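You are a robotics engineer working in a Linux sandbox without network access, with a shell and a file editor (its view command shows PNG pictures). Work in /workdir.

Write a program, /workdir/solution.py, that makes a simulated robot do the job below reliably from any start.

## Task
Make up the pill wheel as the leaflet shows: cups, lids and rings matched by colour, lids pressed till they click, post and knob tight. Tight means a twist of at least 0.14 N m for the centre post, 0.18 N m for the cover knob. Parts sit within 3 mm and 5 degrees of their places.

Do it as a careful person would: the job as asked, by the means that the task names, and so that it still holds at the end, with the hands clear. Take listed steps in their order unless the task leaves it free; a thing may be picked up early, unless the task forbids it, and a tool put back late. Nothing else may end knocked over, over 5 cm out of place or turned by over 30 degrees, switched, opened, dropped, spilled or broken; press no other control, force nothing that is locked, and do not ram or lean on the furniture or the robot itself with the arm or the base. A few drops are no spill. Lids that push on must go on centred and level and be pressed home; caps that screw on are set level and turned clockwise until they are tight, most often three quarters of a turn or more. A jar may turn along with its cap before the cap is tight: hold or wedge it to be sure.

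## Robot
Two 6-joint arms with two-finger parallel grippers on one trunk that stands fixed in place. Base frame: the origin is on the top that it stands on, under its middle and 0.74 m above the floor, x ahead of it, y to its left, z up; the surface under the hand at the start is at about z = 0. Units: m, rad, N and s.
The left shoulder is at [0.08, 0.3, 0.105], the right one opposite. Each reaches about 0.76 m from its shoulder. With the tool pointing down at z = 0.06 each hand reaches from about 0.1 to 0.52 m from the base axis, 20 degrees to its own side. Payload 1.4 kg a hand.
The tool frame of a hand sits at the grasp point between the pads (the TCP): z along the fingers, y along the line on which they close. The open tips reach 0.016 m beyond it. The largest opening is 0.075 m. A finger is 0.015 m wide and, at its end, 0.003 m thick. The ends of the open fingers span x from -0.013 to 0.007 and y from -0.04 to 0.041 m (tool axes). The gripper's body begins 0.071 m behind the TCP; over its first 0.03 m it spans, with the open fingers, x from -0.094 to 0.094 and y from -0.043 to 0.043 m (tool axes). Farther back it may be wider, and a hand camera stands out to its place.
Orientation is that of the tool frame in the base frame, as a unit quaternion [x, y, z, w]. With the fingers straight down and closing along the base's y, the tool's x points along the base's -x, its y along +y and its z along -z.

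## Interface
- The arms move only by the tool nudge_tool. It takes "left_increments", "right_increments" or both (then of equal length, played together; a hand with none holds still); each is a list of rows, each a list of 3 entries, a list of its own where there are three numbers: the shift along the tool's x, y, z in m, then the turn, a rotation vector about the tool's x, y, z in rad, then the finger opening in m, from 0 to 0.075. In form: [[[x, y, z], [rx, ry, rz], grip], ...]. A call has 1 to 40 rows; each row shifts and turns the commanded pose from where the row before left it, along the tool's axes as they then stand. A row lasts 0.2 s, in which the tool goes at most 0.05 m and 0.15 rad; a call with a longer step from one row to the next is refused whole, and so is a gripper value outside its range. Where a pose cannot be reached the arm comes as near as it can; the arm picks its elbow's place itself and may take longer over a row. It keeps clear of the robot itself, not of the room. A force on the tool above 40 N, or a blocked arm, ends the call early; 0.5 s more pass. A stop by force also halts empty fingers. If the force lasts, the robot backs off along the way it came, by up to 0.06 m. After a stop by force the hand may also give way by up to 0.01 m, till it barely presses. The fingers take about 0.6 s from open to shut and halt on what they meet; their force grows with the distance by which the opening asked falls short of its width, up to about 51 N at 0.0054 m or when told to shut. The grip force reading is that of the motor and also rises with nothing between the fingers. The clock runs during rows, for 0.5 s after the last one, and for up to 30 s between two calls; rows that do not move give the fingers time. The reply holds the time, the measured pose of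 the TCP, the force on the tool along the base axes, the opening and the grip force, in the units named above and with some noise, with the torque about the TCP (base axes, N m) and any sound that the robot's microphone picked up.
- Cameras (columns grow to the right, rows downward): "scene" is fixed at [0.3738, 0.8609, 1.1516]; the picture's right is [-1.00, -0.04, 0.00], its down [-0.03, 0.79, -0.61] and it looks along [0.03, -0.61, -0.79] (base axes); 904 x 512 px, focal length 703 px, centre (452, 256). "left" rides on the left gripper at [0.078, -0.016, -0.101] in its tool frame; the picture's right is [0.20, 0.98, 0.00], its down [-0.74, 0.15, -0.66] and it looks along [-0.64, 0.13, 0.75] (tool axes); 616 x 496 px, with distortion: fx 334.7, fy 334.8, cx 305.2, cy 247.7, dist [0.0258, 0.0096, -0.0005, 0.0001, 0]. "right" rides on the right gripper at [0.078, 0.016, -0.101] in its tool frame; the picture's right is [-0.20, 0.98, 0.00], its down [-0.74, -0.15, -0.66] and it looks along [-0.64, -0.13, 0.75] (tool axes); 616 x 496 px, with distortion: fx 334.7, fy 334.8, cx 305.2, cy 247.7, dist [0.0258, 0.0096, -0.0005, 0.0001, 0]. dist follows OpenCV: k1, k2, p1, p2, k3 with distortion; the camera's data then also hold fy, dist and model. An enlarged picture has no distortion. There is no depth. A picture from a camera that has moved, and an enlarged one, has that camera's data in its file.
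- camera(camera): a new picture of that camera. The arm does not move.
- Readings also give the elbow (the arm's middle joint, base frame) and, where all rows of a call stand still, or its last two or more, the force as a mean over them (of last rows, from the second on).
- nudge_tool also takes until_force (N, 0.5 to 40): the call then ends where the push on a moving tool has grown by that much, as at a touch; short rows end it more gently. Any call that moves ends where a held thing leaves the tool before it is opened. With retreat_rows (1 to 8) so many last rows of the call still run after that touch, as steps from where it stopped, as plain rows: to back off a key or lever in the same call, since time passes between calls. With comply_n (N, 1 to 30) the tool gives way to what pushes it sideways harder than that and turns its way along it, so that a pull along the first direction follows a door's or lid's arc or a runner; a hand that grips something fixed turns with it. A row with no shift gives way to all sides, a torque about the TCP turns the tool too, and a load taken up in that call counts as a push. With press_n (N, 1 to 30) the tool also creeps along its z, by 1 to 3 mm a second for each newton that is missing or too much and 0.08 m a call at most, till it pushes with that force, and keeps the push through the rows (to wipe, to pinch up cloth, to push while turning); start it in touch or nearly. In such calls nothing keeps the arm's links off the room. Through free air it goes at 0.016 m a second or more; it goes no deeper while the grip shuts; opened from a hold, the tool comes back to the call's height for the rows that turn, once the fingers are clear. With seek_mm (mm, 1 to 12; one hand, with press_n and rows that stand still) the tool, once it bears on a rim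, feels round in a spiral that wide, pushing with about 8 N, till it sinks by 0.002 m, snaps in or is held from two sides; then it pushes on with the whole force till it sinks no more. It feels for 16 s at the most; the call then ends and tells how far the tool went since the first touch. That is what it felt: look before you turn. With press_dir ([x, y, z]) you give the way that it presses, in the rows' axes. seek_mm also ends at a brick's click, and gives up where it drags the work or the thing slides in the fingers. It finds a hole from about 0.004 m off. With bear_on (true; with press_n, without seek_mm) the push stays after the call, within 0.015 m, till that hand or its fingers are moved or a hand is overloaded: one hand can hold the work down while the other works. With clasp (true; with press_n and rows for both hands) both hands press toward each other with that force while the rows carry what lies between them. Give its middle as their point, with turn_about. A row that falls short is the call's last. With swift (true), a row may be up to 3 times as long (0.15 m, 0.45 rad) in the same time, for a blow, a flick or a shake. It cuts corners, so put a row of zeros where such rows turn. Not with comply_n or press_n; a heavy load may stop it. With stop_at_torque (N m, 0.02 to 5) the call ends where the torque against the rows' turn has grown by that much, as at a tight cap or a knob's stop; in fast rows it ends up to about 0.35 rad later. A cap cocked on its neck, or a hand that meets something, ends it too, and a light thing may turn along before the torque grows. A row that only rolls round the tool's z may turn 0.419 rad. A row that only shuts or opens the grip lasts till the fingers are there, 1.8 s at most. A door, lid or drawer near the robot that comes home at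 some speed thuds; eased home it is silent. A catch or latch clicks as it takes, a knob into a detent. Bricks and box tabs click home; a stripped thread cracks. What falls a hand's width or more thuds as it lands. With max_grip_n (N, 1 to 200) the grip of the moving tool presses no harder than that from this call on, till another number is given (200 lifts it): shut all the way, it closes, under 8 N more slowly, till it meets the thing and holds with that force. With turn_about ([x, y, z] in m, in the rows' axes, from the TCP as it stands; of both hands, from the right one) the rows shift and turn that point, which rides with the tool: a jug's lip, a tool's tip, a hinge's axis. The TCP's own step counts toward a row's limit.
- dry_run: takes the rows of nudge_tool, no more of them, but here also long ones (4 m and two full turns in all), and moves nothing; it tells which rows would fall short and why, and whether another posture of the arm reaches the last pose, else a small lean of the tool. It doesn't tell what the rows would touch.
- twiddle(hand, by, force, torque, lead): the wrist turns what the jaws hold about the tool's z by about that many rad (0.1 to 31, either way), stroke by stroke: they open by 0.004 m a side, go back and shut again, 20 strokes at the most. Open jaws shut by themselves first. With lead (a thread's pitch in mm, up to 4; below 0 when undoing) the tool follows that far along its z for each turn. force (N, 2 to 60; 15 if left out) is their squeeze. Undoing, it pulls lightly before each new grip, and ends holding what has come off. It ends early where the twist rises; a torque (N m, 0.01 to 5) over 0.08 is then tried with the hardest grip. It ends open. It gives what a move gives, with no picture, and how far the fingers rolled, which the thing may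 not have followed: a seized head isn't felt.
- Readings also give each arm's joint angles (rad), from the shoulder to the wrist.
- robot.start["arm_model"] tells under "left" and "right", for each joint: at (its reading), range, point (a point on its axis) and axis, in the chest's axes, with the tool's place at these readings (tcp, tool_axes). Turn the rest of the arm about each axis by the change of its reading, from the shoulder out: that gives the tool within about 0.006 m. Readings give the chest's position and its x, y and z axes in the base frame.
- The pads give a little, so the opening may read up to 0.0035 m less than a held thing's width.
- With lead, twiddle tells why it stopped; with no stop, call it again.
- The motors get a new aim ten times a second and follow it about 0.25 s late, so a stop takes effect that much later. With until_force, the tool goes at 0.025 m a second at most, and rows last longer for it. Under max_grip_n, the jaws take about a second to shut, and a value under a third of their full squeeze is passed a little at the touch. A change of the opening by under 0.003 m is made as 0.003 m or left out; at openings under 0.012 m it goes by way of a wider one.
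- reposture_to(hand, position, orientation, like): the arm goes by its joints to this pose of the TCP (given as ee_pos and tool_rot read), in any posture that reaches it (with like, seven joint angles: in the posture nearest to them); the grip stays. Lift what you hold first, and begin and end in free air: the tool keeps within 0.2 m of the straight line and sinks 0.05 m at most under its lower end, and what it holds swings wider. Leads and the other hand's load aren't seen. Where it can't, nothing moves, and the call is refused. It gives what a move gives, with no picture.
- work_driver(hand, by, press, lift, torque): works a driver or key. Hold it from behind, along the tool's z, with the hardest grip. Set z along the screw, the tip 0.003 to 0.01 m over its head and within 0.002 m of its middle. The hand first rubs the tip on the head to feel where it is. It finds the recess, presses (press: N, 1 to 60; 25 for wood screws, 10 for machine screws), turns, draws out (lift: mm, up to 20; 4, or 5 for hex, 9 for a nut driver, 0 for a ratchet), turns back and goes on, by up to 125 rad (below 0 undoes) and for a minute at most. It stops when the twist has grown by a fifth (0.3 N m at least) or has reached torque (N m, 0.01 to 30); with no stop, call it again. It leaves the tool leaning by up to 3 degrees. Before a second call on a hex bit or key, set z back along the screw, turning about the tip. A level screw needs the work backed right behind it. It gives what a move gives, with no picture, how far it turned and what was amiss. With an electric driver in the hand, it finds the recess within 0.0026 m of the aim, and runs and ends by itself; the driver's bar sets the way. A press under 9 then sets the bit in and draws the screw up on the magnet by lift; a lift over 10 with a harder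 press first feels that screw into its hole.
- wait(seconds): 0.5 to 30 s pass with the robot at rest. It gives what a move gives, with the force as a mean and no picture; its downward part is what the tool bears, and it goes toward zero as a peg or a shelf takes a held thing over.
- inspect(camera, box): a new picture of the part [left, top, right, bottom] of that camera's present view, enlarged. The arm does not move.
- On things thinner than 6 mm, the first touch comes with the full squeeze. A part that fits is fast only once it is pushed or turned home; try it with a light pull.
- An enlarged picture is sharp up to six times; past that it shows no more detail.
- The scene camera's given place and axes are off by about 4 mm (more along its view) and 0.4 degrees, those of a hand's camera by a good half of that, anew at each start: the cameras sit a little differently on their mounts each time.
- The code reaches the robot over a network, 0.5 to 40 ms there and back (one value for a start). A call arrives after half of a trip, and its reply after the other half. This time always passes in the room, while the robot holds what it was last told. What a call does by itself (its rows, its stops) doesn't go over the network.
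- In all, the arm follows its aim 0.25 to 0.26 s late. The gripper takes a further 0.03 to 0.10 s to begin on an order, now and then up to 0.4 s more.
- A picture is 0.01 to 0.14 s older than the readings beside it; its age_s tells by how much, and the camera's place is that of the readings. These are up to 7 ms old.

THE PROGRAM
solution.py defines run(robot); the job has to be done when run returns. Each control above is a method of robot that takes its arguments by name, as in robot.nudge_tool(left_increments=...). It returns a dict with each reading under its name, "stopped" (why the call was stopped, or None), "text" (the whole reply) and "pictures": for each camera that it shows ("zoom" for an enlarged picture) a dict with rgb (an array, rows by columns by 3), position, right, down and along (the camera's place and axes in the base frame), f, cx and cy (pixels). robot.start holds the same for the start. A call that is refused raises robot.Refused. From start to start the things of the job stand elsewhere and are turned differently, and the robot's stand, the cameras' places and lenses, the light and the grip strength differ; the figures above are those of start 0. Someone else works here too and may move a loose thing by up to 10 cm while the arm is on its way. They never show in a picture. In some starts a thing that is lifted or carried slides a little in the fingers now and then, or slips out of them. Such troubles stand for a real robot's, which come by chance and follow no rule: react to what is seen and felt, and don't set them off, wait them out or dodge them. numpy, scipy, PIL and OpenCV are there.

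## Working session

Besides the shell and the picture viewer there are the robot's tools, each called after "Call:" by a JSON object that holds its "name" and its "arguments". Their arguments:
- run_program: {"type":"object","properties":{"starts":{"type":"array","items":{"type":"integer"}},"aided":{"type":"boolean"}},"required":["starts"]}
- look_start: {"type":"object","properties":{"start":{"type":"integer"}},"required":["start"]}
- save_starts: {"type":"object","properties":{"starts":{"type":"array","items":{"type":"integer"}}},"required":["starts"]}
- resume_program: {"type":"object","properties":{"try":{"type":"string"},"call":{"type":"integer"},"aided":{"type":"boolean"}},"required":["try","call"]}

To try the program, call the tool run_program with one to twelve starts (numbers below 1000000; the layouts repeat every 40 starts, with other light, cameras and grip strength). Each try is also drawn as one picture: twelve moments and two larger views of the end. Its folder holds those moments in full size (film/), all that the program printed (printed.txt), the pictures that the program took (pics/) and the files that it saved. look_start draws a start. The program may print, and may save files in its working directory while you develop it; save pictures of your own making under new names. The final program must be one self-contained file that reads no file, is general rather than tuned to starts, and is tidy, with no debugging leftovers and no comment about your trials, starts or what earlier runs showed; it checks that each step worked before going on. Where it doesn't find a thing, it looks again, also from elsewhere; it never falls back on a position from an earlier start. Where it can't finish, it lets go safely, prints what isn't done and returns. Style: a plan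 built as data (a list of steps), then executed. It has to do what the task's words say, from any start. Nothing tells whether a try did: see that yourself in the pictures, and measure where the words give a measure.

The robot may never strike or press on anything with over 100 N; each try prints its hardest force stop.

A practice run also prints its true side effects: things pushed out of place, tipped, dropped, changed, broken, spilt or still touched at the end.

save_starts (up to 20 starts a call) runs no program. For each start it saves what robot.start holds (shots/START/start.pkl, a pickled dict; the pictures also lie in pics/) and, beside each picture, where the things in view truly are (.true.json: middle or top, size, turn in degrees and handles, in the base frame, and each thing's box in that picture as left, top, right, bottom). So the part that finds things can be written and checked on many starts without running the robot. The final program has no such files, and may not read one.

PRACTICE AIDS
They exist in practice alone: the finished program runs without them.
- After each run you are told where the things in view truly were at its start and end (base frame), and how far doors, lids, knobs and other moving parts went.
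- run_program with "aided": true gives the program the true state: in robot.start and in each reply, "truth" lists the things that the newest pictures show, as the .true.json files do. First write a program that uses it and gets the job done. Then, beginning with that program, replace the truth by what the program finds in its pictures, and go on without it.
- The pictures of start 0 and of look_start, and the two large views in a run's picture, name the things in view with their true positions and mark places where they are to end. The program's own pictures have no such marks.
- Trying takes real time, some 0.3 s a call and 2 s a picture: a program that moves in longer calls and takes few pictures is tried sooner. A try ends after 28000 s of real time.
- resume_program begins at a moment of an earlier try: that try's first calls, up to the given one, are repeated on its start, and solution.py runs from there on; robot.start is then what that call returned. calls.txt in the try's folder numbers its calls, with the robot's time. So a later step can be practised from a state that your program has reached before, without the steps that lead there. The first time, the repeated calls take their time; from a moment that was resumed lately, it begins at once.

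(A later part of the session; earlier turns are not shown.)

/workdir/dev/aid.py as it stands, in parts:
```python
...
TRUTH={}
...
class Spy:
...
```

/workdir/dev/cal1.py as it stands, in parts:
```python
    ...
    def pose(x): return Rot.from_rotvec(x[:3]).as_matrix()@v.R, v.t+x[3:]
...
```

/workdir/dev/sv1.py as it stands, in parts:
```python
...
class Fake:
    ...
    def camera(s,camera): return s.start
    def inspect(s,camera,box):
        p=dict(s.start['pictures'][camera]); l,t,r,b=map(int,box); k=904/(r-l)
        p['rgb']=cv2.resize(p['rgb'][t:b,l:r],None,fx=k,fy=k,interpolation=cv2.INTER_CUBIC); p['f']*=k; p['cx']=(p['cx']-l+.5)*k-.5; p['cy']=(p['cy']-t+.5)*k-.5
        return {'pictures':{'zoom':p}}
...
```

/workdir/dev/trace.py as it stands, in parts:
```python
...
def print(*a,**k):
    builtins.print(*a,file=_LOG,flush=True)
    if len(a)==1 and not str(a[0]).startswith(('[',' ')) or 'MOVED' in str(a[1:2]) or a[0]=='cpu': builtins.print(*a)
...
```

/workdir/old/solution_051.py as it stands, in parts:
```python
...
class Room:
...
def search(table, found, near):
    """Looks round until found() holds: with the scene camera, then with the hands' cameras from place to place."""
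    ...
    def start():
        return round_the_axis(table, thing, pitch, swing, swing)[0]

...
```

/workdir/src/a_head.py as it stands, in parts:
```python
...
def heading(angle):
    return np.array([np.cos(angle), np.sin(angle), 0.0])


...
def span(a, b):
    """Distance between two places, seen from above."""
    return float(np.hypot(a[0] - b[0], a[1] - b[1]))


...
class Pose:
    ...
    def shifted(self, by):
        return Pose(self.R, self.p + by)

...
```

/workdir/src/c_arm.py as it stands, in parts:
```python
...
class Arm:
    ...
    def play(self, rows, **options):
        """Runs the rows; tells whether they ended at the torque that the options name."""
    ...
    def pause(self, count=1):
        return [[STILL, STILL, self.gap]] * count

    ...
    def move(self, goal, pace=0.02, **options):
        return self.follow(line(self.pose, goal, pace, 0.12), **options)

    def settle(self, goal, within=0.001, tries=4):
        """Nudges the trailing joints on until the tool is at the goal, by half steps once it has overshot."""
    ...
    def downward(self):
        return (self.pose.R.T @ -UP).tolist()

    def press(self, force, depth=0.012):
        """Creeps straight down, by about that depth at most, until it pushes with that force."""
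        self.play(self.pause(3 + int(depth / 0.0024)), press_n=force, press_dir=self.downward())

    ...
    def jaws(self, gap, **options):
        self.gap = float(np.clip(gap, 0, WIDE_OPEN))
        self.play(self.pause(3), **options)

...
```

View /workdir/view/a.png

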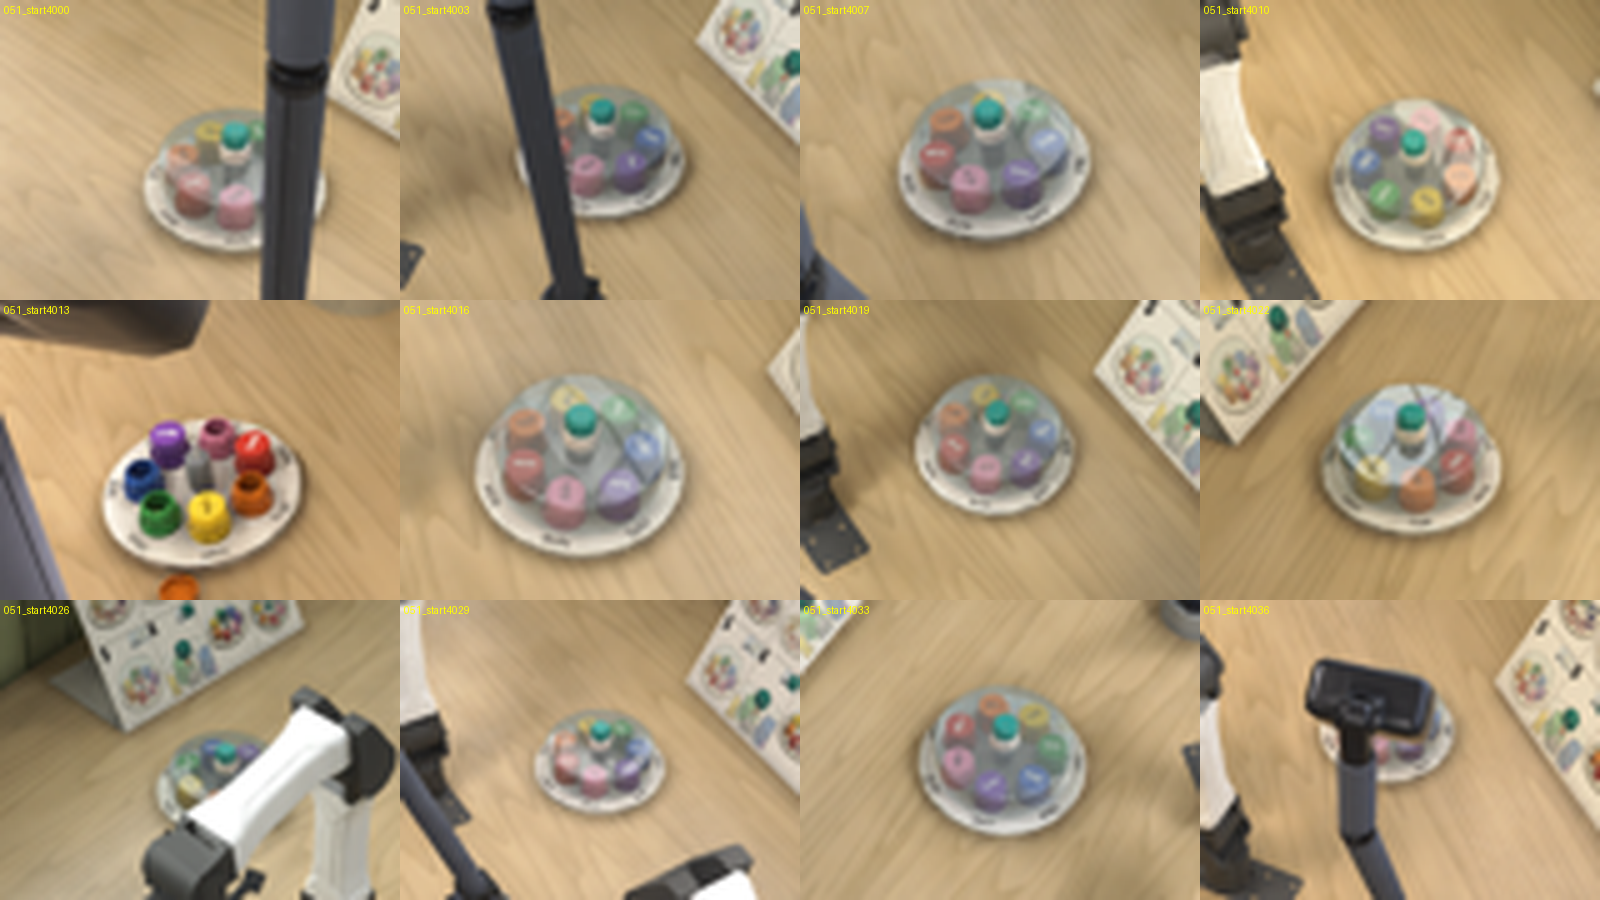

